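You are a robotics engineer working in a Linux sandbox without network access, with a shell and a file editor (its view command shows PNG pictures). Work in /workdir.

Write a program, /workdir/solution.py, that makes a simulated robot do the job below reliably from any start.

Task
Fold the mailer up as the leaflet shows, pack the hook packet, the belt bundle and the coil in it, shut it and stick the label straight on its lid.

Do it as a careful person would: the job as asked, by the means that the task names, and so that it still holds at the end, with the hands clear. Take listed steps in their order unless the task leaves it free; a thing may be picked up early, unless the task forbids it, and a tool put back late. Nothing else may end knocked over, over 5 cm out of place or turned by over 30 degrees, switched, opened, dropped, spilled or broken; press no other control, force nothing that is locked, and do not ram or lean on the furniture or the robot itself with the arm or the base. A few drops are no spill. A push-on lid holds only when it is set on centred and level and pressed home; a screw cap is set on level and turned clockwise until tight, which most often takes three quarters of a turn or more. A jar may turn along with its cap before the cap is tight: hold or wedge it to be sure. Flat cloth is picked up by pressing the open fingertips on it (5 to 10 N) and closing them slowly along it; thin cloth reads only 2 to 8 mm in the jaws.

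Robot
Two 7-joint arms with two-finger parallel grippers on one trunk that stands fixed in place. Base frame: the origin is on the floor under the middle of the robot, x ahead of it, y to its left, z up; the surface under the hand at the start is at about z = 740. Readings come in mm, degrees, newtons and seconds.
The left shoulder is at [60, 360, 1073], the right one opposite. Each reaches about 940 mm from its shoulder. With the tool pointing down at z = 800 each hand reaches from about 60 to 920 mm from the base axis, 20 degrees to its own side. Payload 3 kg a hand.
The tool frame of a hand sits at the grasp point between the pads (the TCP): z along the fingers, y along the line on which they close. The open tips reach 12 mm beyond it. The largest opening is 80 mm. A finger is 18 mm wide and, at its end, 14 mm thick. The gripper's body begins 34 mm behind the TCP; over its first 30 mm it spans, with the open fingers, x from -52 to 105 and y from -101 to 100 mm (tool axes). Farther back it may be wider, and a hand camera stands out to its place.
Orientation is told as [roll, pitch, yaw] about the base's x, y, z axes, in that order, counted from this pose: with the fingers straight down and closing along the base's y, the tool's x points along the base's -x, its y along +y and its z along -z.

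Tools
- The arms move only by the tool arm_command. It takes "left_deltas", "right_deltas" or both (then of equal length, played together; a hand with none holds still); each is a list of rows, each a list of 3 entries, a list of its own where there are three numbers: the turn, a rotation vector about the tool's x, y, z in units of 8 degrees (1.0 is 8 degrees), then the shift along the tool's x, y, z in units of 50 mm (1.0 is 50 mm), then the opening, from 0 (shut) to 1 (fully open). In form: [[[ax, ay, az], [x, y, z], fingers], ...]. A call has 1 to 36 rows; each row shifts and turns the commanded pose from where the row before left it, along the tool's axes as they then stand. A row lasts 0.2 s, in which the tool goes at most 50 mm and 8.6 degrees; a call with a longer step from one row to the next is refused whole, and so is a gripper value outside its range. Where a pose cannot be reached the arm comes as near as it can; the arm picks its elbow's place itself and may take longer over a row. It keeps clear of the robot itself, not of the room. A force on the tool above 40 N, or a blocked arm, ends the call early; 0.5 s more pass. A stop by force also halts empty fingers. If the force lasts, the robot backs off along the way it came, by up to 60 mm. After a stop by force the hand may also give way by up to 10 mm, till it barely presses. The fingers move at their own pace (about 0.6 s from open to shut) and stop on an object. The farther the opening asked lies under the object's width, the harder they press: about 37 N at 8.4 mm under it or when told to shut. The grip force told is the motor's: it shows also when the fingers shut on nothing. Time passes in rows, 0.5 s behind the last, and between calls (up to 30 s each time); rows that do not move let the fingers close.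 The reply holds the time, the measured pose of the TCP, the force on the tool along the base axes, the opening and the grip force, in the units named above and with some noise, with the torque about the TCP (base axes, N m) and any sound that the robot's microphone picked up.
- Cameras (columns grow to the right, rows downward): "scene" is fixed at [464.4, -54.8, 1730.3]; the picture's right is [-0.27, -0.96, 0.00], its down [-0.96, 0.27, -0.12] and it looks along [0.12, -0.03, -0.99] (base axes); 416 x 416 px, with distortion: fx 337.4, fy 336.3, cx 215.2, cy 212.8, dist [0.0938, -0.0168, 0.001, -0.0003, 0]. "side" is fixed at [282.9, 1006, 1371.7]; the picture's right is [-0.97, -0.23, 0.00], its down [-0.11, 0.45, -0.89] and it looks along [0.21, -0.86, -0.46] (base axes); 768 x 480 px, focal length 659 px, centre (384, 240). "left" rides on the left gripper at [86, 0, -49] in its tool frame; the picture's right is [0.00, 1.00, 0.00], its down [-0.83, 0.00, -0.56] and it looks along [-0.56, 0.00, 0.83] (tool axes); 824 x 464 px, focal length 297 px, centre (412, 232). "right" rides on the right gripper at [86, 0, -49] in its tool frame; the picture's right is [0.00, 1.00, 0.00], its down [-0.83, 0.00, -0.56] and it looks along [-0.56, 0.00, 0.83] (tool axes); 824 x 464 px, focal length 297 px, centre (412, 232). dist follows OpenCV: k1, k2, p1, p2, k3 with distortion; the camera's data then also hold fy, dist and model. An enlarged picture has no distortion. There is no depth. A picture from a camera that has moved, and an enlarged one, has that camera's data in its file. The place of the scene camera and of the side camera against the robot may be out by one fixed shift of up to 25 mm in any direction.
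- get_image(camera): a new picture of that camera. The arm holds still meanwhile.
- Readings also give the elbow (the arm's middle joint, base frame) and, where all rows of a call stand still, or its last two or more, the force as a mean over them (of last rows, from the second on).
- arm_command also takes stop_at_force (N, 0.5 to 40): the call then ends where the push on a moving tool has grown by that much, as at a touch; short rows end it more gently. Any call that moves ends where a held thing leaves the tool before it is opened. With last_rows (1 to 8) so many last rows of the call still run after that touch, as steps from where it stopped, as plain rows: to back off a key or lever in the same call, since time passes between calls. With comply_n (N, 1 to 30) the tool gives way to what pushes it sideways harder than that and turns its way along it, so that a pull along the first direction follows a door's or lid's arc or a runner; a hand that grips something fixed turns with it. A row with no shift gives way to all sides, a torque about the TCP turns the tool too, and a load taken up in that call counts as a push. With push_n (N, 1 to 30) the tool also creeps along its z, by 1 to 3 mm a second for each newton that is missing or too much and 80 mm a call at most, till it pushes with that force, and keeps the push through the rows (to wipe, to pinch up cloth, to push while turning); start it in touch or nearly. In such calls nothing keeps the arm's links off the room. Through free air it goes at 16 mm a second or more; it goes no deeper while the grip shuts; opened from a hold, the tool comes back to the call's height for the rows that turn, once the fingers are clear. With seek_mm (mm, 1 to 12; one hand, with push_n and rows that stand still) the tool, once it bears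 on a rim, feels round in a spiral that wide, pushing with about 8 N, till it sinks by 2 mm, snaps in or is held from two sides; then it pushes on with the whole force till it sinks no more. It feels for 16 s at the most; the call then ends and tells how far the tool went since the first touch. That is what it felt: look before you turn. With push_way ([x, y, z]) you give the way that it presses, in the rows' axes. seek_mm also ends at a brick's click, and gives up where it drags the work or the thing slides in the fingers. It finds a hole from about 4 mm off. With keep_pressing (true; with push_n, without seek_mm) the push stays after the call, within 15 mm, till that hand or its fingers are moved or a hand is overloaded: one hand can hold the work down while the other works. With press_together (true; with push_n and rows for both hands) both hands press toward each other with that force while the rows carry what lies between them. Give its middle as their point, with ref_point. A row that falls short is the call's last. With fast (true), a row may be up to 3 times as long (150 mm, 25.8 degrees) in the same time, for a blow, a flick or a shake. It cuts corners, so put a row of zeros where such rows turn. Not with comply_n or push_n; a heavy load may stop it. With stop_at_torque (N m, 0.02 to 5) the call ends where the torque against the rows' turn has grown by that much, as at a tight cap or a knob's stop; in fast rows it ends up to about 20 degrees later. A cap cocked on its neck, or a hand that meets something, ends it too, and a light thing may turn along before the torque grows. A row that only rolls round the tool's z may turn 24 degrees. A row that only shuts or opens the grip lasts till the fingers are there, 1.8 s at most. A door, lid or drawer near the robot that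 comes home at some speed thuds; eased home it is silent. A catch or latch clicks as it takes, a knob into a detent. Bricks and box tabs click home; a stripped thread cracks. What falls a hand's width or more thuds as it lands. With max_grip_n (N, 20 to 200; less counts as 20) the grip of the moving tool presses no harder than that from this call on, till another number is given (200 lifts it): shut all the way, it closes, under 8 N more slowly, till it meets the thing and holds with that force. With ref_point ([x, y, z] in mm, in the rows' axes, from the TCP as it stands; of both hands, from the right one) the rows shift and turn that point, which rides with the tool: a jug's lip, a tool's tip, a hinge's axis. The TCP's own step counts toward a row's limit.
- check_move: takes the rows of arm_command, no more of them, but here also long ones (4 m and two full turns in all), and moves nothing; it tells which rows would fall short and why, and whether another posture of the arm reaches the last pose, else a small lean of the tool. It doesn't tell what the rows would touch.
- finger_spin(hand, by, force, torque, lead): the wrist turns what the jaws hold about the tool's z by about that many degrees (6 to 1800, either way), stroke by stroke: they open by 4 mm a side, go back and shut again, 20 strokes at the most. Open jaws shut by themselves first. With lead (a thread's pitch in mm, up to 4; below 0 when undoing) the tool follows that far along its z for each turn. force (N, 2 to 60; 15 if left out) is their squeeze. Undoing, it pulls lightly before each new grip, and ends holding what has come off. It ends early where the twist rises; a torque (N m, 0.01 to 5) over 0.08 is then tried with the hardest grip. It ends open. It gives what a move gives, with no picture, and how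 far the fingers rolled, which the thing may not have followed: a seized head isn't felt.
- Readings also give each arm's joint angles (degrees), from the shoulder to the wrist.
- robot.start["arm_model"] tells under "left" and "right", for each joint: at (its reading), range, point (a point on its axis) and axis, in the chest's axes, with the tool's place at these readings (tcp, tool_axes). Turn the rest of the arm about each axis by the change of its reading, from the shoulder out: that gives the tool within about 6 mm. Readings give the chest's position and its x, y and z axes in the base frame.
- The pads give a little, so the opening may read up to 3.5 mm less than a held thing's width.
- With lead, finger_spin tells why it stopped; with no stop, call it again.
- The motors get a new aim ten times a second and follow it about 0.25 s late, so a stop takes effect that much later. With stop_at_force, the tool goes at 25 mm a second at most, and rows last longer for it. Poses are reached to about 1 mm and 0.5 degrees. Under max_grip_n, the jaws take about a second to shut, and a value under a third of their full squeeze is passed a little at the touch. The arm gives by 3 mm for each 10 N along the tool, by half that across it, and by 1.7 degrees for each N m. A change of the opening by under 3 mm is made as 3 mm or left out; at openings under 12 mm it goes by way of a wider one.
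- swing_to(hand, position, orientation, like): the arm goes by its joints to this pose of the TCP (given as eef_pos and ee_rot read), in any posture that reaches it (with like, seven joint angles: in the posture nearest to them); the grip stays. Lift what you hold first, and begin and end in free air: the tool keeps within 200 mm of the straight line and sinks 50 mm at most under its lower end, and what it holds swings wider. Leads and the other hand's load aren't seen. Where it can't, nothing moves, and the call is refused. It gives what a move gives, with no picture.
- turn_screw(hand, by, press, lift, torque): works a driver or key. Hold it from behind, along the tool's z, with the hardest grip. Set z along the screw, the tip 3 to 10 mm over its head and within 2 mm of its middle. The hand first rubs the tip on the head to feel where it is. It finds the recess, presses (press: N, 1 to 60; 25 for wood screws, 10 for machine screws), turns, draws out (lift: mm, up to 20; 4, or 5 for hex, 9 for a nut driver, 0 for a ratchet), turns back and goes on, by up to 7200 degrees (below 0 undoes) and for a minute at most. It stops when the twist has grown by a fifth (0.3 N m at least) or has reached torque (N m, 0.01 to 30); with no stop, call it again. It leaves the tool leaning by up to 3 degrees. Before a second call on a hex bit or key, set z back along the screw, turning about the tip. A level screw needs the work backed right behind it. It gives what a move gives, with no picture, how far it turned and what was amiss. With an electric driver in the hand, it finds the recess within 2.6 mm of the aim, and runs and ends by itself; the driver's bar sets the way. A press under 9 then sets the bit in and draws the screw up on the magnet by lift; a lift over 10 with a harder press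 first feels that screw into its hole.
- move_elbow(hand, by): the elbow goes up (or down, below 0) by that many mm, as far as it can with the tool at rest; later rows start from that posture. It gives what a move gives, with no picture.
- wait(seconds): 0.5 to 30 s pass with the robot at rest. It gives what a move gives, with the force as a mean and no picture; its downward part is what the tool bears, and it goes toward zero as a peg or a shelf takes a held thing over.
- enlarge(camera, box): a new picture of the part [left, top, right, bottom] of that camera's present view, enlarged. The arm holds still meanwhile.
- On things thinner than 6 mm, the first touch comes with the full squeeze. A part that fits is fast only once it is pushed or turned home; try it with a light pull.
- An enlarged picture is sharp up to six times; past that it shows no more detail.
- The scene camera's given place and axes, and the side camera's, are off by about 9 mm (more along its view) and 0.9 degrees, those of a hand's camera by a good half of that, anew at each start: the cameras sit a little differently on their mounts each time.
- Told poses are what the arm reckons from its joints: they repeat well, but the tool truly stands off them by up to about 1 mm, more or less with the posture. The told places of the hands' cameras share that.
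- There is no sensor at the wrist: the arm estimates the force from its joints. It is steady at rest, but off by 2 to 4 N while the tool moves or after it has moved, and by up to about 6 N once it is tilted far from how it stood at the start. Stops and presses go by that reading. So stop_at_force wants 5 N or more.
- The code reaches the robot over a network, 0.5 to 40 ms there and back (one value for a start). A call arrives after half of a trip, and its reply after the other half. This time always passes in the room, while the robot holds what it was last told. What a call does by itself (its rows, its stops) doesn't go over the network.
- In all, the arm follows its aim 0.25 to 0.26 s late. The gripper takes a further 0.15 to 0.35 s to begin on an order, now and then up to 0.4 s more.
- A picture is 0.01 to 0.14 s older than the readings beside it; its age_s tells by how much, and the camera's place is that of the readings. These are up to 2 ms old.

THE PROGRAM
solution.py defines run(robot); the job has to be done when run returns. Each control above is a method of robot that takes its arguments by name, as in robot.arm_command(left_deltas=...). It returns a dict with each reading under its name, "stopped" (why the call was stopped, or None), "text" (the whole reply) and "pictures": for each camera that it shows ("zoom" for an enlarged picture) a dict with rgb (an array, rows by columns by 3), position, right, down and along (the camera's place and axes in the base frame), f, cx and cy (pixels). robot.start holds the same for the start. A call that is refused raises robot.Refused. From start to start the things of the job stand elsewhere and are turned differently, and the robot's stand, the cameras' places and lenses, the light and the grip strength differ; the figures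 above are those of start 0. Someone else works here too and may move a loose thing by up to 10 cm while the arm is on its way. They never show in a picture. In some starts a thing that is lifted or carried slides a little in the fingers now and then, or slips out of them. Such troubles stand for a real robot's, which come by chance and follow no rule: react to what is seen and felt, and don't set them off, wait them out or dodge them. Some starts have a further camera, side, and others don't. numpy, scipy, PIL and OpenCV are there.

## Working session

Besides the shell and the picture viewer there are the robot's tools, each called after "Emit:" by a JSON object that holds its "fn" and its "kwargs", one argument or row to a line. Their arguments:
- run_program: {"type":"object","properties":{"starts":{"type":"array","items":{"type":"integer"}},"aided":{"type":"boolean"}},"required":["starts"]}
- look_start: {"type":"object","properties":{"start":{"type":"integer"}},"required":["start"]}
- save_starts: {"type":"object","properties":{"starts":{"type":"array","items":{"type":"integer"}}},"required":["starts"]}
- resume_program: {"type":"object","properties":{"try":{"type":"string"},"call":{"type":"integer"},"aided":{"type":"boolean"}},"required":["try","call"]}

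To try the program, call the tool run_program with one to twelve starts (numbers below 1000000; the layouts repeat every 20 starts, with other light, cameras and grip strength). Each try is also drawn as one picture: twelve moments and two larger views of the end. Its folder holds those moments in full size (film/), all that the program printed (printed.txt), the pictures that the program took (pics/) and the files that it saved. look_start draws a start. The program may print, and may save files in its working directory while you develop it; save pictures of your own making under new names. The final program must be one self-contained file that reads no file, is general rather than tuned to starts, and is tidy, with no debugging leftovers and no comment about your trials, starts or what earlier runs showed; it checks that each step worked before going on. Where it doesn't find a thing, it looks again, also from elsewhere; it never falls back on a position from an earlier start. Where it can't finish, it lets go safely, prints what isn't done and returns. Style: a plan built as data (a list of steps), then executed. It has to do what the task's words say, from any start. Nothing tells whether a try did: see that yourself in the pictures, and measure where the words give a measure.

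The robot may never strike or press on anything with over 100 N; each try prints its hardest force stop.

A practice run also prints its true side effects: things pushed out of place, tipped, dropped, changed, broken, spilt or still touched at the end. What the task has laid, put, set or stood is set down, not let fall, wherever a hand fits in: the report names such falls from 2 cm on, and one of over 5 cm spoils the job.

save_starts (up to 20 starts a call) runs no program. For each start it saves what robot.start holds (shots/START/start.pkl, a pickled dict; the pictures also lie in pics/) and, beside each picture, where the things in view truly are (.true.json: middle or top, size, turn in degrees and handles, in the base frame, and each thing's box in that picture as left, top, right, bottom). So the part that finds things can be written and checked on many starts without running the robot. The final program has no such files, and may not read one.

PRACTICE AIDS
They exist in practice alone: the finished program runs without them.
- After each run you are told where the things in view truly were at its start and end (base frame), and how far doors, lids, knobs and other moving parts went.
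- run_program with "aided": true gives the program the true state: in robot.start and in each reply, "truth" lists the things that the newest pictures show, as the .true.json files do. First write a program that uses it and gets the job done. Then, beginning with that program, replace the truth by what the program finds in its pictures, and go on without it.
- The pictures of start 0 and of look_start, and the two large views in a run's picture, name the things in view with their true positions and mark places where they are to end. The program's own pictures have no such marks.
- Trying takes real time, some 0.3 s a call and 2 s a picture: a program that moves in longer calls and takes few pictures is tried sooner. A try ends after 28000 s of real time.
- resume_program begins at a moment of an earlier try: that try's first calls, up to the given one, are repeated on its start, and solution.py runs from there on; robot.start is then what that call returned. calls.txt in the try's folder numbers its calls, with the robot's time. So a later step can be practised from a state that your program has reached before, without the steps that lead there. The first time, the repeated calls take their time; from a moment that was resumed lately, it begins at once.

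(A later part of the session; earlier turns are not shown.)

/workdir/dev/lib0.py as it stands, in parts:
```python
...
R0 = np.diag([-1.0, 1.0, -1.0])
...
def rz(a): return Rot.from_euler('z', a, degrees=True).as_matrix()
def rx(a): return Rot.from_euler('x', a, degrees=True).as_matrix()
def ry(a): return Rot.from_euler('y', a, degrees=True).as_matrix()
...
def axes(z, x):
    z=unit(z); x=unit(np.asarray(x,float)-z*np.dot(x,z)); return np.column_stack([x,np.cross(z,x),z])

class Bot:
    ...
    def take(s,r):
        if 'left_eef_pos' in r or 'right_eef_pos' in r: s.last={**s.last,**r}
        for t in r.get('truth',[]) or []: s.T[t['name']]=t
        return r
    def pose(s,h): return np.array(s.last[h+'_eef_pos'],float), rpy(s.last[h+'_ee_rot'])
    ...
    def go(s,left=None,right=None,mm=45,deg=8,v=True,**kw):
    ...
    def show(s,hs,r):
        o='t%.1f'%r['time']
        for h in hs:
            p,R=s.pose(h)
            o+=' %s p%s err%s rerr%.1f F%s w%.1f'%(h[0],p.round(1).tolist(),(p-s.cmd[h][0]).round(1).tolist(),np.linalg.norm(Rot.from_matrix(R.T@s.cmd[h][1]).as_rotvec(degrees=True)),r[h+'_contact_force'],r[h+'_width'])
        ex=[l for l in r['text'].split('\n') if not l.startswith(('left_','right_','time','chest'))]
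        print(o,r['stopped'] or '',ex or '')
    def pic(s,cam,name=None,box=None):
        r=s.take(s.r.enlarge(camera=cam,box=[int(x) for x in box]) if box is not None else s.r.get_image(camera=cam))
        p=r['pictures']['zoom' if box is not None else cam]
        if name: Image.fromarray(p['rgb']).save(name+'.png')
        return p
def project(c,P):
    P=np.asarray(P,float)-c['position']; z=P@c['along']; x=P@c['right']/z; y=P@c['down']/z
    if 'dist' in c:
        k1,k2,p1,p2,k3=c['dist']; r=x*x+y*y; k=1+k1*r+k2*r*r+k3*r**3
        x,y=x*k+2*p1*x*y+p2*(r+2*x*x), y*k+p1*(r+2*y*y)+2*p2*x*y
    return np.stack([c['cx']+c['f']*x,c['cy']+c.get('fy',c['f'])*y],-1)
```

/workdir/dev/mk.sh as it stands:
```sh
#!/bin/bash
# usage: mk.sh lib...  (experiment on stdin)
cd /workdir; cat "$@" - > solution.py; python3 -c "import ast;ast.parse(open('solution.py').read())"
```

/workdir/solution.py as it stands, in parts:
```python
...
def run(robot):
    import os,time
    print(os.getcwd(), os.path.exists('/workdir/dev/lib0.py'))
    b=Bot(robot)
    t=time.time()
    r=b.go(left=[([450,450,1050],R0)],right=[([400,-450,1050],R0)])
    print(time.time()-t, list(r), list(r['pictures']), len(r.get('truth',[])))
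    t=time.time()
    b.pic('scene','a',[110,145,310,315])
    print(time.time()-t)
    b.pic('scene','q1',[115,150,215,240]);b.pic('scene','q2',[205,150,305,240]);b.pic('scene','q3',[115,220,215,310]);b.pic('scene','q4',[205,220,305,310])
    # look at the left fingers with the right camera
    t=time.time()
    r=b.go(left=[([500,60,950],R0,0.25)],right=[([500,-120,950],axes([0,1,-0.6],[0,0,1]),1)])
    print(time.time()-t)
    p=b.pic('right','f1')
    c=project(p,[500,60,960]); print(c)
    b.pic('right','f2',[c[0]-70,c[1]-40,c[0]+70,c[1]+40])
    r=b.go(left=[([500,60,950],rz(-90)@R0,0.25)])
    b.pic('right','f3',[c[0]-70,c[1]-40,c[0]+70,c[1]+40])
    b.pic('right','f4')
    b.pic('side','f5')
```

```bash
cd /workdir; cat > dev/tile.py <<'E'
import sys,glob,numpy as np
from PIL import Image
# tile.py cols width names... (names inside the newest run, or paths)
import os
run=os.environ.get('RUN') or sorted(glob.glob('/workdir/runs/*'),key=os.path.getmtime)[-1]
cols=int(sys.argv[1]); w=int(sys.argv[2]); fs=[]
for n in sys.argv[3:]:
    fs+= sorted(glob.glob(n)) if n.startswith('/') else sorted(glob.glob(f'{run}/{n}.png'))
from PIL import ImageDraw
ims=[]
for f in fs:
    i=Image.open(f).convert('RGB'); i=i.resize((w,int(i.height*w/i.width)),Image.LANCZOS); ImageDraw.Draw(i).text((3,3),os.path.basename(f)[:-4],fill=(255,0,0)); ims.append(i)
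rows=[ims[i:i+cols] for i in range(0,len(ims),cols)]
H=[max(i.height for i in r) for r in rows]
o=Image.new('RGB',(cols*w,sum(H)))
for k,r in enumerate(rows):
    for j,i in enumerate(r): o.paste(i,(j*w,sum(H[:k])))
o.save('/workdir/dev/t.png'); print(run,len(fs),o.size)
E
cat > dev/rect.py <<'E'
import json,numpy as np,cv2,glob
exec(open('/workdir/dev/lib0.py').read())
a=np.radians(-101.7); u=np.array([np.cos(a),np.sin(a),0]); v=np.cross(Z,u); o=np.array([458.,-29,743])
S=3; U,V=np.meshgrid(np.arange(-270,270,1/S),np.arange(310,-140,-1/S))
P=o+U[...,None]*u+V[...,None]*v
out=np.zeros(U.shape+(3,),np.uint8)
for f in sorted(glob.glob('/workdir/runs/003_start0/pics/*zoom.json')):
    c={k:np.array(x) for k,x in json.load(open(f)).items()}; im=cv2.imread(f[:-4]+'png'); q=project(c,P).astype(np.float32)
    m=(q>1).all(-1)&(q<414).all(-1); out[m]=cv2.remap(im,q[...,0],q[...,1],cv2.INTER_CUBIC)[m]
for x in range(-250,251,50): cv2.line(out,((x+270)*S,0),((x+270)*S,12),(0,0,255)); cv2.putText(out,str(x),((x+270)*S,25),0,.5,(0,0,255))
for y in range(-100,301,50): cv2.line(out,(0,(310-y)*S),(12,(310-y)*S),(0,0,255)); cv2.putText(out,str(y),(15,(310-y)*S),0,.5,(0,0,255))
cv2.imwrite('/workdir/dev/t.png',out)
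E
python3 dev/rect.py
```

```text
(no output)
```

View /workdir/dev/t.png

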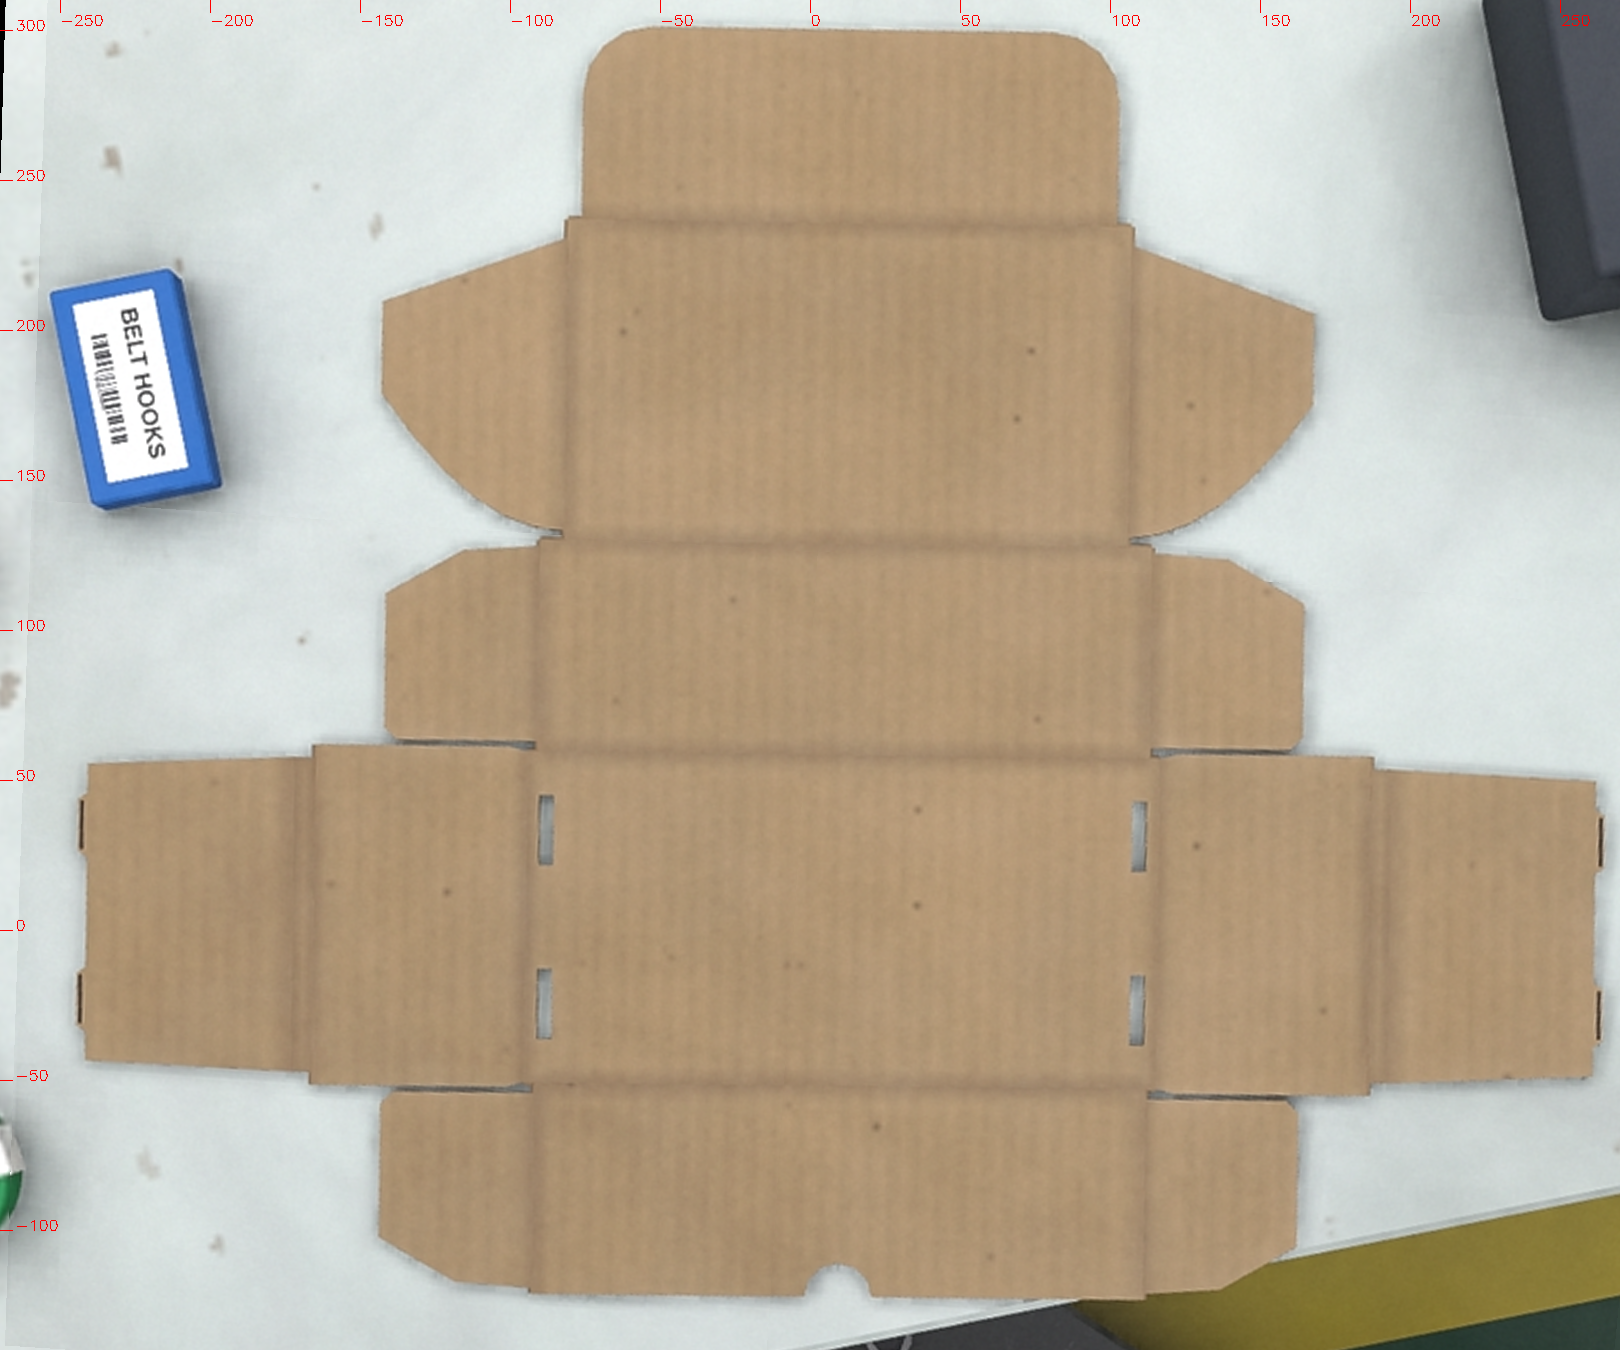

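```bash
cd /workdir
sed -i "s/if not l.startswith(('left_','right_','time','chest'))/if not l.startswith(('left_','right_','time','chest','left j','right j'))/" dev/lib0.py
dev/mk.sh dev/lib0.py <<'E'
def run(robot):
    b=Bot(robot)
    # look at the left fingers with the right camera (camera looks along +y)
    r=b.go(left=[([500,100,950],R0,0.25)],right=[([500,-140,1000],axes([0,1,-0.674],[0,-0.5,-1]),1)])
    def zz(n,P=[500,100,962],w=45):
        p=b.pic('right',n+'w'); c=project(p,P); print(c,p['position'],p['along'],p['right'],p['down'])
        q=b.pic('right',n,[c[0]-w*1.6,c[1]-w,c[0]+w*1.6,c[1]+w])
        im=q['rgb'].copy()
        pp,R=b.pose('left')
        for a in range(3):
            for k in range(-30,31,10):
                x=project(q,pp+R[:,a]*k); cv2.circle(im,(int(x[0]),int(x[1])),2,[(255,0,0),(0,255,0),(0,0,255)][a],-1)
        Image.fromarray(im).save(n+'.png')
    b.go(right=[([500,-140,1030],axes([0,1,-0.674],[0,-0.5,-1]),1)])
    zz('f1')
    b.go(left=[([500,100,950],rz(-90)@R0,0.25)]); zz('f2')
    b.go(left=[([500,100,950],rz(-90)@R0,0)]); zz('f3')
    b.go(left=[([500,100,950],rx(-80)@R0,0.25)]); zz('f4',[500,100,950])
    b.pic('side','f5')
E
```

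```text
(no output)
```

Emit:
{"fn": "run_program", "kwargs": {
  "starts": [0]
}}

```text
start 0: the program ran to its end; ended at 16 s after 14 calls; force stops 0; side effects: none; picture: runs/004_start0/film.png
truly, at the start (base frame, mm): mailer middle [458.0, -29.0, 741.0], turned -102.0 degrees; hook packet middle [670.0, 162.0, 748.0], turned -180.0 degrees; mailer inside top [462.0, -30.0, 743.0], turned -102.0 degrees; belt bundle middle [433.0, 276.0, 748.0], turned 98.0 degrees; coil middle [629.0, 254.0, 748.0], turned -105.0 degrees; label middle [618.0, -351.0, 815.0], turned -90.0 degrees; mailer left inner wall middle [501.0, 179.0, 741.0], turned to 0.0 degrees (shut 90.0, open 0.0); mailer right back ear middle [518.0, -168.0, 741.0], turned to 0.0 degrees (shut 90.0, open 0.0); mailer right wall top middle [422.0, -202.0, 741.0], turned to 0.0 degrees (shut 90.0, open 0.0); mailer right outer wall middle [430.0, -164.0, 741.0], turned to -0.0 degrees (shut 90.0, open 0.0); mailer left wall top middle [494.0, 143.0, 741.0], turned to 0.0 degrees (shut 90.0, open 0.0); mailer right inner wall middle [414.0, -238.0, 741.0], turned to 0.0 degrees (shut 90.0, open 0.0); mailer right lid wing middle [605.0, -180.0, 741.0], turned to 0.0 degrees (shut 90.0, open 0.0); mailer left outer wall middle [486.0, 106.0, 741.0], turned to -0.0 degrees (shut 90.0, open 0.0); mailer right front ear middle [347.0, -133.0, 741.0], turned to -0.0 degrees (shut 90.0, open 0.0); mailer left front ear middle [398.0, 110.0, 741.0], turned to -0.0 degrees (shut 90.0, open 0.0)
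truly, at the end (base frame, mm): mailer middle [458.0, -29.0, 741.0], turned -102.0 degrees; hook packet middle [670.0, 162.0, 748.0], turned -180.0 degrees; mailer inside top [462.0, -30.0, 743.0], turned -102.0 degrees; belt bundle middle [433.0, 276.0, 748.0], turned 98.0 degrees; coil middle [629.0, 254.0, 748.0], turned -105.0 degrees; label middle [618.0, -351.0, 815.0], turned -90.0 degrees; mailer left outer wall middle [486.0, 106.0, 741.0], turned to -0.0 degrees (shut 90.0, open 0.0); mailer left wall top middle [494.0, 143.0, 741.0], turned to 0.0 degrees (shut 90.0, open 0.0); mailer left back ear middle [568.0, 74.0, 741.0], turned to 0.0 degrees (shut 90.0, open 0.0); mailer left inner wall middle [501.0, 179.0, 741.0], turned to 0.0 degrees (shut 90.0, open 0.0); mailer left front ear middle [398.0, 110.0, 741.0], turned to -0.0 degrees (shut 90.0, open 0.0); mailer back wall middle [545.0, -47.0, 741.0], turned to -0.0 degrees (shut 90.0, open 0.0); mailer left lid wing middle [653.0, 50.0, 741.0], turned to 0.0 degrees (shut 90.0, open 0.0); mailer front wall middle [371.0, -11.0, 741.0], turned to 0.0 degrees (shut 90.0, open 0.0); mailer right back ear middle [518.0, -168.0, 741.0], turned to 0.0 degrees (shut 90.0, open 0.0); mailer lid middle [630.0, -65.0, 741.0], turned to -0.0 degrees (shut 90.0, open 0.0)
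truly, parts that move: mailer left inner wall turns from 90 (shut) to 0 (open) degrees: 0 at the start, 0 to 0 on the way, 0 at the end; mailer right back ear turns from 90 (shut) to 0 (open) degrees: 0 at the start, 0 to 0 on the way, 0 at the end; mailer right wall top turns from 90 (shut) to 0 (open) degrees: 0 at the start, 0 to 0 on the way, 0 at the end; mailer right outer wall turns from 90 (shut) to 0 (open) degrees: -0 at the start, -0 to -0 on the way, -0 at the end; mailer left wall top turns from 90 (shut) to 0 (open) degrees: 0 at the start, 0 to 0 on the way, 0 at the end; mailer right inner wall turns from 90 (shut) to 0 (open) degrees: 0 at the start, 0 to 0 on the way, 0 at the end; mailer right lid wing turns from 90 (shut) to 0 (open) degrees: 0 at the start, 0 to 0 on the way, 0 at the end; mailer left outer wall turns from 90 (shut) to 0 (open) degrees: -0 at the start, -0 to -0 on the way, -0 at the end
t3.2 l p[499.5, 99.9, 950.3] err[-0.5, -0.1, 0.3] rerr0.2 F[-1.1, -0.9, -0.7] w19.6 r p[499.8, -140.1, 1000.6] err[-0.2, -0.1, 0.6] rerr0.1 F[-2.1, 1.0, 1.3] w80.0  
t3.9 r p[500.1, -139.9, 1029.7] err[0.1, 0.1, -0.3] rerr0.1 F[-1.0, 2.2, -2.4] w80.0  
[411.27626103 210.11946226] [ 498.9 -228.4  985. ] [0.0011 1.     0.0037] [-1.      0.0011  0.0027] [ 0.0027 -0.0037  1.    ]
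t7.9 l p[500.4, 100.0, 950.1] err[0.4, 0.0, 0.1] rerr0.3 F[0.1, -0.1, -0.1] w19.6  
[411.46453231 209.79030994] [ 499.2 -228.4  985. ] [8.0e-04 1.0e+00 4.8e-03] [-1.0e+00  8.0e-04  2.4e-03] [ 0.0024 -0.0048  1.    ]
t10.0 l p[500.4, 99.9, 950.2] err[0.4, -0.1, 0.2] rerr0.3 F[-0.2, -0.2, -0.3] w0.0  
[411.46453231 209.76063002] [ 499.2 -228.4  985. ] [8.0e-04 1.0e+00 4.8e-03] [-1.0e+00  8.0e-04  2.4e-03] [ 0.0024 -0.0049  1.    ]
t14.5 l p[500.2, 100.1, 950.3] err[0.2, 0.1, 0.3] rerr0.2 F[0.3, -0.2, 2.9] w20.0  
[411.43523532 198.90926232] [ 499.2 -228.4  985. ] [8.0e-04 1.0e+00 4.9e-03] [-1.0e+00  8.0e-04  2.5e-03] [ 0.0025 -0.0049  1.    ]
```

```bash
cd /workdir; python3 dev/tile.py 2 824 f1w f2w f1 f2 f3 f4
```

```text
/workdir/runs/004_start0 6 (1648, 1392)
```

View /workdir/dev/t.png

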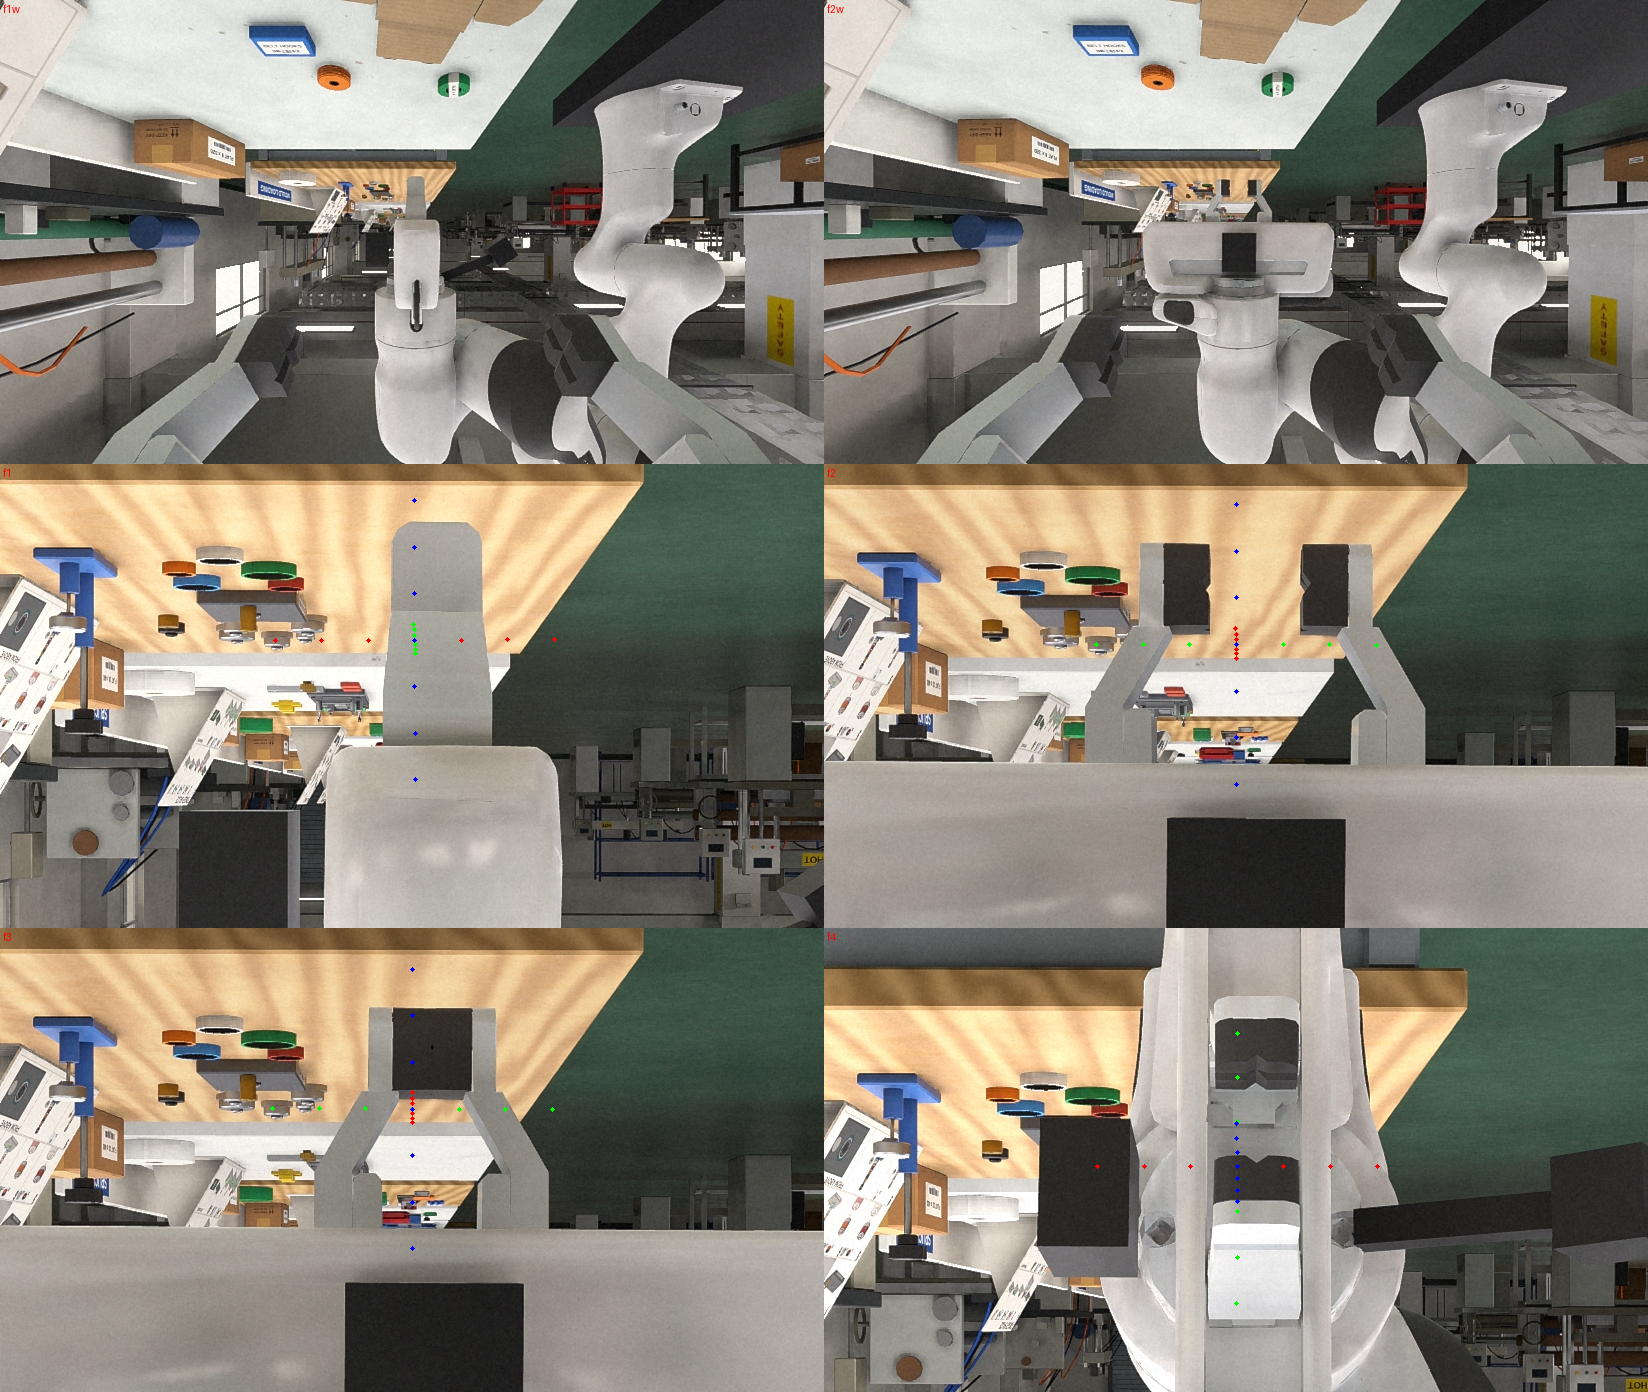

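```bash
cd /workdir
cat >> dev/lib0.py <<'E'
class Frame:
    def __init__(s,x,y,yaw): s.o=np.array([x,y,740.0]); s.R=rz(yaw); s.yaw=yaw
    def p(s,u,v,z): return s.o+s.R@np.array([u,v,z],float)
    def inv(s,p): return s.R.T@(np.asarray(p,float)-s.o)
    def tool(s,cam,ru=0,rv=0):
        "cam: direction (deg from u) in which the camera stands out; then turned about u, then about v"
        return s.R@ry(rv)@rx(ru)@rz(cam+180)@R0
    def w(s,pt,R,off=(0,0,12),g=None,n=1): return (s.p(*pt)-R@np.array(off,float),R,g,n)
def angles(b,tag=''):
    T={t['name']:t for t in b.last.get('truth',[])}
    m=T.get('mailer',{})
    print('   >>',tag,m.get('centre'),m.get('yaw'),m.get('tilt'),' '.join('%s=%.0f'%(''.join(w[0] for w in n.split()[1:]) if n!='mailer lid' else 'lid',t['now']) for n,t in sorted(T.items()) if 'now' in t))
def zoom(b,cam,name,P,r):
    c=b.r.start['pictures'][cam] if cam in b.r.start.get('pictures',{}) else None
    if c is None:
        c={k:(np.array(v) if isinstance(v,list) else v) for k,v in json.load(open('/workdir/shots/%d/pics/000_%s.json'%(START,cam))).items()}
    q=project(c,P); d=r*c['f']/np.dot(P-c['position'],c['along']); W,H=(416,416) if cam=='scene' else (768,480)
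    k=W/H
    return b.pic(cam,name,[max(0,q[0]-d*k),max(0,q[1]-d),min(W,q[0]+d*k),min(H,q[1]+d)])
START=0
E
dev/mk.sh dev/lib0.py <<'E'
def run(robot):
    b=Bot(robot); M=Frame(458,-29,-101.7)
    RL=M.tool(180,rv=-12); RR=M.tool(0,rv=12)
    b.go(left=[M.w((-65,0,60),RL,g=0.7)],right=[M.w((55,-145,60),RR,g=0)])
    b.go(left=[M.w((-65,0,10),RL)])
    b.go(left=[M.w((-65,0,10),RL,n=5)],push_n=12,keep_pressing=True)
    RR=M.tool(0,rv=0)
    b.go(right=[M.w((60,-145,12),RR)])
    angles(b)
    zoom(b,'side','a',M.p(0,-50,40),120)
    # touch the table on the flat card
    b.go(right=[M.w((-0+60,-95,12),RR)])
    b.go(right=[M.w((60,-95,-3),RR,n=10)],stop_at_force=5)
    print(M.inv(b.pose('right')[0]))
    b.go(right=[M.w((60,-95,12),RR)])
    angles(b)
E
```

```text
(no output)
```

Emit:
{"fn": "run_program", "kwargs": {
  "starts": [0],
  "aided": true
}}

```text
start 0: the program ran to its end; ended at 11 s after 8 calls; force stops 0; side effects: sample box is still touched; picture: runs/005_start0/film.png
truly, at the start (base frame, mm): mailer middle [458.0, -29.0, 741.0], turned -102.0 degrees; hook packet middle [670.0, 162.0, 748.0], turned -180.0 degrees; mailer inside top [462.0, -30.0, 743.0], turned -102.0 degrees; belt bundle middle [433.0, 276.0, 748.0], turned 98.0 degrees; coil middle [629.0, 254.0, 748.0], turned -105.0 degrees; label middle [618.0, -351.0, 815.0], turned -90.0 degrees; mailer left inner wall middle [501.0, 179.0, 741.0], turned to 0.0 degrees (shut 90.0, open 0.0); mailer right back ear middle [518.0, -168.0, 741.0], turned to 0.0 degrees (shut 90.0, open 0.0); mailer right wall top middle [422.0, -202.0, 741.0], turned to 0.0 degrees (shut 90.0, open 0.0); mailer right outer wall middle [430.0, -164.0, 741.0], turned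 to -0.0 degrees (shut 90.0, open 0.0); mailer left wall top middle [494.0, 143.0, 741.0], turned to 0.0 degrees (shut 90.0, open 0.0); mailer right inner wall middle [414.0, -238.0, 741.0], turned to 0.0 degrees (shut 90.0, open 0.0); mailer right lid wing middle [605.0, -180.0, 741.0], turned to 0.0 degrees (shut 90.0, open 0.0); mailer left outer wall middle [486.0, 106.0, 741.0], turned to -0.0 degrees (shut 90.0, open 0.0); mailer right front ear middle [347.0, -133.0, 741.0], turned to -0.0 degrees (shut 90.0, open 0.0); mailer left front ear middle [398.0, 110.0, 741.0], turned to -0.0 degrees (shut 90.0, open 0.0)
truly, at the end (base frame, mm): mailer middle [458.0, -30.0, 741.0], turned -102.0 degrees; hook packet middle [670.0, 162.0, 748.0], turned -180.0 degrees; mailer inside top [462.0, -31.0, 743.0], turned -102.0 degrees; belt bundle middle [433.0, 276.0, 748.0], turned 98.0 degrees; coil middle [629.0, 254.0, 748.0], turned -105.0 degrees; label middle [618.0, -351.0, 815.0], turned -90.0 degrees; mailer front wall middle [372.0, -12.0, 741.0], turned to 0.0 degrees (shut 90.0, open 0.0); mailer right front ear middle [348.0, -133.0, 742.0], turned to 0.0 degrees (shut 90.0, open 0.0); mailer left outer wall middle [486.0, 105.0, 741.0], turned to 0.0 degrees (shut 90.0, open 0.0); mailer left front ear middle [398.0, 109.0, 741.0], turned to 0.0 degrees (shut 90.0, open 0.0); mailer left back ear middle [569.0, 74.0, 742.0], turned to 0.0 degrees (shut 90.0, open 0.0); mailer left wall top middle [494.0, 142.0, 742.0], turned to -0.0 degrees (shut 90.0, open 0.0); mailer back wall middle [545.0, -48.0, 741.0], turned to 0.0 degrees (shut 90.0, open 0.0); mailer right outer wall middle [430.0, -165.0, 742.0], turned to 0.0 degrees (shut 90.0, open 0.0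); mailer left inner wall middle [501.0, 179.0, 742.0], turned to -0.0 degrees (shut 90.0, open 0.0); mailer right wall top middle [422.0, -202.0, 742.0], turned to -0.0 degrees (shut 90.0, open 0.0)
truly, parts that move: mailer left inner wall turns from 90 (shut) to 0 (open) degrees: 0 at the start, 0 to 0 on the way, -0 at the end; mailer right back ear turns from 90 (shut) to 0 (open) degrees: 0 at the start, 0 to 0 on the way, 0 at the end; mailer right wall top turns from 90 (shut) to 0 (open) degrees: 0 at the start, 0 to 0 on the way, -0 at the end; mailer right outer wall turns from 90 (shut) to 0 (open) degrees: -0 at the start, -0 to -0 on the way, 0 at the end; mailer left wall top turns from 90 (shut) to 0 (open) degrees: 0 at the start, 0 to 0 on the way, -0 at the end; mailer right inner wall turns from 90 (shut) to 0 (open) degrees: 0 at the start, 0 to 0 on the way, 0 at the end; mailer right lid wing turns from 90 (shut) to 0 (open) degrees: 0 at the start, 0 to 0 on the way, 0 at the end; mailer left outer wall turns from 90 (shut) to 0 (open) degrees: -0 at the start, -0 to -0 on the way, 0 at the end
t3.3 l p[471.5, 37.2, 812.1] err[-0.2, 0.1, 0.4] rerr0.2 F[-0.5, -0.2, 0.3] w55.9 r p[304.4, -55.7, 812.2] err[0.0, 0.2, 0.5] rerr0.2 F[-1.2, 0.4, 2.4] w0.0  
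t4.3 l p[471.8, 37.0, 762.0] err[0.1, -0.1, 0.3] rerr0.1 F[-0.4, -0.2, 1.3] w55.9  
t5.8 l p[471.6, 35.9, 756.6] err[-0.1, -1.2, -5.1] rerr0.1 F[-2.7, 4.3, 11.5] w55.9  
t6.8 r p[303.2, -58.2, 764.0] err[-0.6, 0.1, 0.0] rerr0.3 F[-0.1, 1.4, -1.3] w0.0  
   >>  [458.0, -30.0, 741.0] -102.0 0 bw=0 fw=0 lbe=0 lfe=0 liw=-0 llw=0 low=0 lwt=-0 rfe=-0 row=0
t8.0 r p[352.4, -68.8, 764.5] err[-0.4, -0.3, 0.5] rerr0.3 F[-0.7, 1.6, 0.0] w0.0  
t10.3 r p[352.2, -68.2, 754.9] err[-0.6, 0.3, 5.9] rerr0.2 F[-0.1, 0.0, 0.2] w0.0 stopped in row 9 (right hand): the force on the tool changed by as much as was asked; the commanded pose now lies on the row's line, as far along as the tool got ["stopped in row 9 (right hand): the force on the tool changed by as much as was asked; the commanded pose now lies on the row's line, as far along as the tool got"]
[ 59.84043003 -95.65251139  14.9       ]
t11.0 r p[352.7, -68.7, 763.7] err[-0.1, -0.2, -0.3] rerr0.2 F[0.1, 0.7, -0.3] w0.0  
   >>  [458.0, -30.0, 741.0] -102.0 0 bw=0 fw=0 lbe=0 lfe=0 liw=-0 low=0 lwt=-0 rfe=0 row=0 rwt=-0
```

```bash
cd /workdir; python3 dev/tile.py 1 768 a
```

```text
/workdir/runs/005_start0 1 (768, 480)
```

View /workdir/dev/t.png

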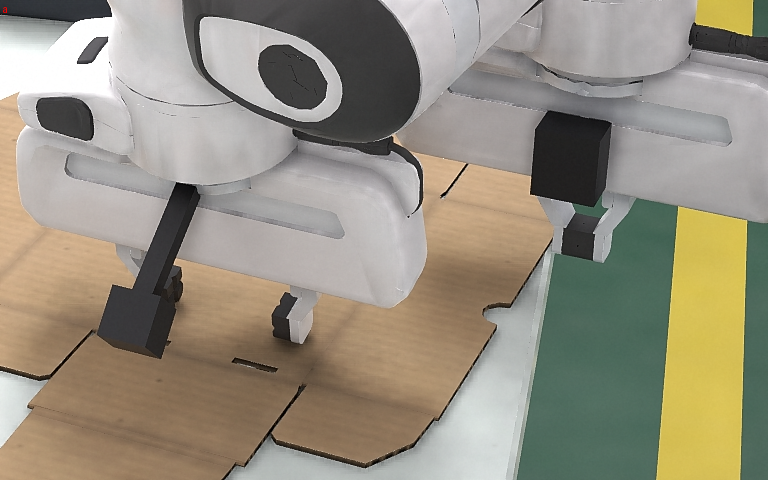

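```bash
cd /workdir; sed -i "s/print(o,r\['stopped'\] or '',ex or '')/print(o,(r['stopped'] or '')[:70],[e for e in ex if e[:20]!=(r['stopped'] or '')[:20]] or '')/" dev/lib0.py
dev/mk.sh dev/lib0.py <<'E'
def run(robot):
    b=Bot(robot); M=Frame(458,-30,-101.7)
    RR=M.tool(0,rv=0); F=(0,14,12); F=(0,-14,12) if (RR@[0,1,0])@M.R[:,1]<0 else F
    U=45
    b.go(right=[M.w((U,-128,12),RR,F,0),M.w((U,-128,0.7),RR,F,0,2)])
    b.go(right=[M.w((U,-118,0.7),RR,F,0,10)],stop_at_force=5)
    c=M.inv(b.pose('right')[0]+RR@F); print(c)
    Rr=-54-c[1]-1.0
    def arc(a,dz=0): return M.w((U,-54-Rr*np.cos(np.radians(a)),0.7+Rr*np.sin(np.radians(a))+dz),RR,F,0)
    b.go(right=[arc(0)]*3);angles(b)
    b.go(right=[arc(a) for a in (2,4,7,10)]);angles(b)
    zoom(b,'side','a',M.p(0,-90,30),90)
    b.go(right=[arc(a) for a in (15,20,25,30)]);angles(b)
    b.go(right=[arc(a) for a in (35,40,45,50)]);angles(b)
    zoom(b,'side','b',M.p(0,-90,30),90)
    b.go(right=[M.w((U,-85,53),RR,F,0,4)]);angles(b)
    b.go(right=[M.w((U,-75,53),RR,F,0,4)]);angles(b)
    b.go(right=[M.w((U,-140,53),RR,F,0,4)]);angles(b)
    zoom(b,'side','c',M.p(0,-90,30),90)
    b.take(robot.wait(seconds=5));angles(b)
E
```

```text
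(no output)
```

Emit:
{"fn": "resume_program", "kwargs": {
  "try": "runs/005_start0",
  "call": 4,
  "aided": true
}}

```text
start 0: the program ran to its end; ended at 26 s after 13 calls; force stops 0; side effects: sample box is still touched; picture: runs/006_start0/film.png
truly, at the start (base frame, mm): mailer middle [458.0, -29.0, 741.0], turned -102.0 degrees; hook packet middle [670.0, 162.0, 748.0], turned -180.0 degrees; mailer inside top [462.0, -30.0, 743.0], turned -102.0 degrees; belt bundle middle [433.0, 276.0, 748.0], turned 98.0 degrees; coil middle [629.0, 254.0, 748.0], turned -105.0 degrees; label middle [618.0, -351.0, 815.0], turned -90.0 degrees; mailer left inner wall middle [501.0, 179.0, 741.0], turned to 0.0 degrees (shut 90.0, open 0.0); mailer right back ear middle [518.0, -168.0, 741.0], turned to 0.0 degrees (shut 90.0, open 0.0); mailer right wall top middle [422.0, -202.0, 741.0], turned to 0.0 degrees (shut 90.0, open 0.0); mailer right outer wall middle [430.0, -164.0, 741.0], turned to -0.0 degrees (shut 90.0, open 0.0); mailer left wall top middle [494.0, 143.0, 741.0], turned to 0.0 degrees (shut 90.0, open 0.0); mailer right inner wall middle [414.0, -238.0, 741.0], turned to 0.0 degrees (shut 90.0, open 0.0); mailer right lid wing middle [605.0, -180.0, 741.0], turned to 0.0 degrees (shut 90.0, open 0.0); mailer left outer wall middle [486.0, 106.0, 741.0], turned to -0.0 degrees (shut 90.0, open 0.0); mailer right front ear middle [347.0, -133.0, 741.0], turned to -0.0 degrees (shut 90.0, open 0.0); mailer left front ear middle [398.0, 110.0, 741.0], turned to -0.0 degrees (shut 90.0, open 0.0)
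truly, at the end (base frame, mm): mailer middle [459.0, -30.0, 741.0], turned -101.0 degrees; hook packet middle [670.0, 162.0, 748.0], turned -180.0 degrees; mailer inside top [463.0, -31.0, 743.0], turned -101.0 degrees; belt bundle middle [433.0, 276.0, 748.0], turned 98.0 degrees; coil middle [629.0, 254.0, 748.0], turned -105.0 degrees; label middle [618.0, -351.0, 815.0], turned -90.0 degrees; mailer left outer wall middle [487.0, 105.0, 741.0], turned to 0.0 degrees (shut 90.0, open 0.0); mailer front wall middle [373.0, -13.0, 742.0], turned to 0.8 degrees (shut 90.0, open 0.0); mailer left front ear middle [398.0, 109.0, 742.0], turned to 0.0 degrees (shut 90.0, open 0.0); mailer left back ear middle [569.0, 74.0, 742.0], turned to 0.0 degrees (shut 90.0, open 0.0); mailer left wall top middle [494.0, 142.0, 742.0], turned to -0.0 degrees (shut 90.0, open 0.0); mailer back wall middle [546.0, -48.0, 741.0], turned to 0.0 degrees (shut 90.0, open 0.0); mailer right front ear middle [350.0, -134.0, 742.0], turned to 0.0 degrees (shut 90.0, open 0.0); mailer left inner wall middle [501.0, 179.0, 742.0], turned to -0.0 degrees (shut 90.0, open 0.0); mailer left lid wing middle [654.0, 51.0, 741.0], turned to 0.0 degrees (shut 90.0, open 0.0); mailer lid middle [631.0, -65.0, 742.0], turned to -0.0 degrees (shut 90.0, open 0.0)
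truly, parts that move: mailer left inner wall turns from 90 (shut) to 0 (open) degrees: 0 at the start, 0 to 0 on the way, -0 at the end; mailer right back ear turns from 90 (shut) to 0 (open) degrees: 0 at the start, 0 to 0 on the way, 0 at the end; mailer right wall top turns from 90 (shut) to 0 (open) degrees: 0 at the start, 0 to 0 on the way, -0 at the end; mailer right outer wall turns from 90 (shut) to 0 (open) degrees: -0 at the start, -0 to -0 on the way, 0 at the end; mailer left wall top turns from 90 (shut) to 0 (open) degrees: 0 at the start, 0 to 0 on the way, -0 at the end; mailer right inner wall turns from 90 (shut) to 0 (open) degrees: 0 at the start, 0 to 0 on the way, 0 at the end; mailer right lid wing turns from 90 (shut) to 0 (open) degrees: 0 at the start, 0 to 0 on the way, 0 at the end; mailer left outer wall turns from 90 (shut) to 0 (open) degrees: -0 at the start, -0 to -0 on the way, 0 at the end
t7.9 r p[310.2, -44.9, 753.0] err[0.4, 0.4, 0.3] rerr0.3 F[-1.0, 1.5, -0.5] w0.0  
t10.3 r p[316.2, -46.7, 753.4] err[-3.4, 0.6, 0.7] rerr0.3 F[0.3, 0.5, 0.3] w0.0 stopped in row 9 (right hand): the force on the tool changed by as muc 
[  45.10825942 -121.46724671    1.4       ]
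t11.4 r p[316.8, -46.4, 752.0] err[-0.4, 0.4, -0.7] rerr0.4 F[-1.0, 1.3, -0.3] w0.0  
   >>  [459.0, -30.0, 741.0] -101.0 0 bw=0 fw=0 lbe=0 lfe=0 liw=-0 llw=0 low=0 lwt=0 rfe=0 row=0
t12.7 r p[317.7, -46.7, 764.4] err[-0.5, 0.3, 0.2] rerr0.4 F[0.2, -1.0, -0.4] w0.0  
   >>  [459.0, -30.0, 741.0] -101.0 0 bw=0 fw=1 lbe=0 lfe=0 liw=-0 llw=0 low=0 lwt=-0 rfe=0 row=0
t14.4 r p[326.1, -48.0, 786.0] err[0.2, 0.6, 0.1] rerr0.4 F[1.5, 0.1, -1.1] w0.0  
   >>  [459.0, -30.0, 741.0] -101.0 0 bw=0 fw=1 lbe=0 lfe=0 liw=-0 llw=0 low=0 lwt=-0 rfe=0 row=0
t15.7 r p[340.2, -51.3, 803.5] err[-0.3, 0.3, -0.1] rerr0.4 F[-0.6, 1.2, 0.4] w0.0  
   >>  [459.0, -30.0, 741.0] -101.0 0 bw=0 fw=1 lbe=0 lfe=0 liw=-0 llw=0 low=0 lwt=-0 rfe=0 row=0
t17.4 r p[352.0, -53.9, 804.3] err[0.1, 0.1, -0.7] rerr0.4 F[0.3, 1.2, -0.1] w0.0  
   >>  [459.0, -30.0, 741.0] -101.0 0 bw=0 fw=1 lbe=0 lfe=0 liw=-0 low=0 lwt=-0 rfe=0 row=0 rwt=-0
t18.7 r p[361.4, -55.8, 804.8] err[-0.3, 0.2, -0.2] rerr0.4 F[-0.7, 1.6, -0.4] w0.0  
   >>  [459.0, -30.0, 741.0] -101.0 0 bw=0 fw=1 lbe=0 lfe=0 liw=-0 low=0 lwt=-0 rfe=0 row=0 rwt=-0
t20.0 r p[297.9, -43.1, 804.7] err[-0.2, -0.3, -0.3] rerr0.4 F[-0.4, 1.2, -0.7] w0.0  
   >>  [459.0, -30.0, 741.0] -101.0 0 bw=0 fw=1 lbe=0 lfe=0 liw=-0 llw=0 low=0 lwt=-0 lid=-0 rfe=0
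   >>  [459.0, -30.0, 741.0] -101.0 0 bw=0 fw=1 lbe=0 lfe=0 liw=-0 llw=0 low=0 lwt=-0 lid=-0 rfe=0
```

```bash
cd /workdir; python3 dev/tile.py 3 500 a b c
```

```text
/workdir/runs/006_start0 3 (1500, 312)
```

View /workdir/dev/t.png

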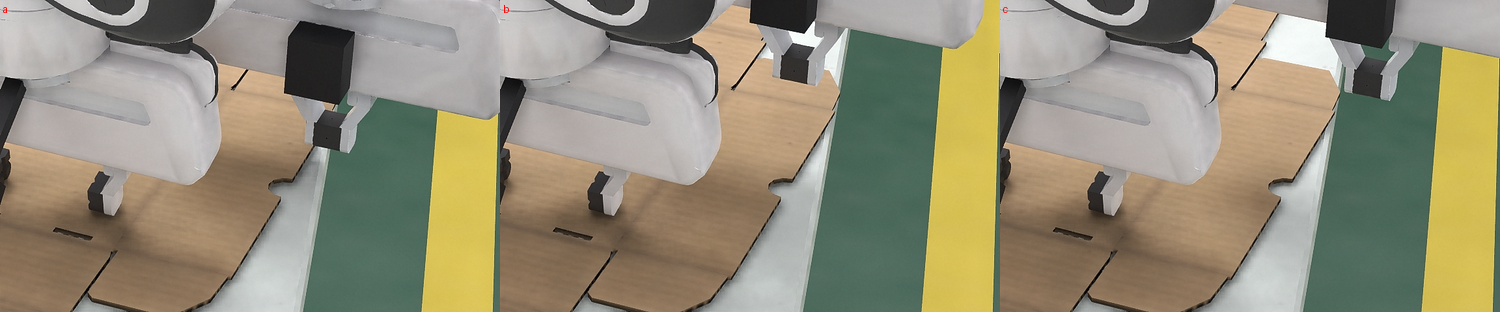

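```bash
cd /workdir; dev/mk.sh dev/lib0.py <<'E'
def run(robot):
    b=Bot(robot); M=Frame(458,-29,-101.7)
    RL=M.tool(180); RR=M.tool(0,ru=3)
    s=1 if (RR@[0,1,0])@M.R[:,1]<0 else -1
    F=(0,40*s,12); U=45
    print(RR@[0,1,0])
    b.go(left=[M.w((-150,0,60),RL,g=0.7),M.w((-150,0,5),RL,n=3)],right=[M.w((U,-130,60),RR,F,1),M.w((U,-130,10),RR,F,n=3)])
    b.go(left=[M.w((-150,0,5),RL,n=8)],push_n=25,keep_pressing=True)
    b.go(right=[M.w((U,-127,1.2),RR,F,1,2)])
    b.go(right=[M.w((U,-121.5,1.2),RR,F,1,3)]+[M.w((U,-121.5,1.2),RR,F)]*2);angles(b)
    Rr=-54+121.5
    def arc(a,dr=0): return M.w((U,-54-(Rr-dr)*np.cos(np.radians(a)),1.2+(Rr-dr)*np.sin(np.radians(a))),RR,F)
    b.go(right=[arc(a,.3) for a in (1,2,3)]);angles(b)
    b.go(right=[arc(a,.5) for a in (5,7,10)]);angles(b)
    zoom(b,'side','a',M.p(0,-90,30),90)
    b.go(right=[arc(a,1) for a in (15,20,25,30)]);angles(b)
    b.go(right=[arc(a,1.5) for a in (35,40,45,50)]);angles(b)
    zoom(b,'side','b',M.p(0,-90,30),90)
    b.go(right=[M.w((U,-85,53),RR,F,1,4)]);angles(b)
    b.go(right=[M.w((U,-56,53),RR,F,1,4)]);angles(b)
    b.go(right=[M.w((U,-100,53),RR,F,1,4)]);angles(b)
    zoom(b,'side','c',M.p(0,-90,30),90)
    b.take(robot.wait(seconds=5));angles(b)
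E
```

```text
(no output)
```

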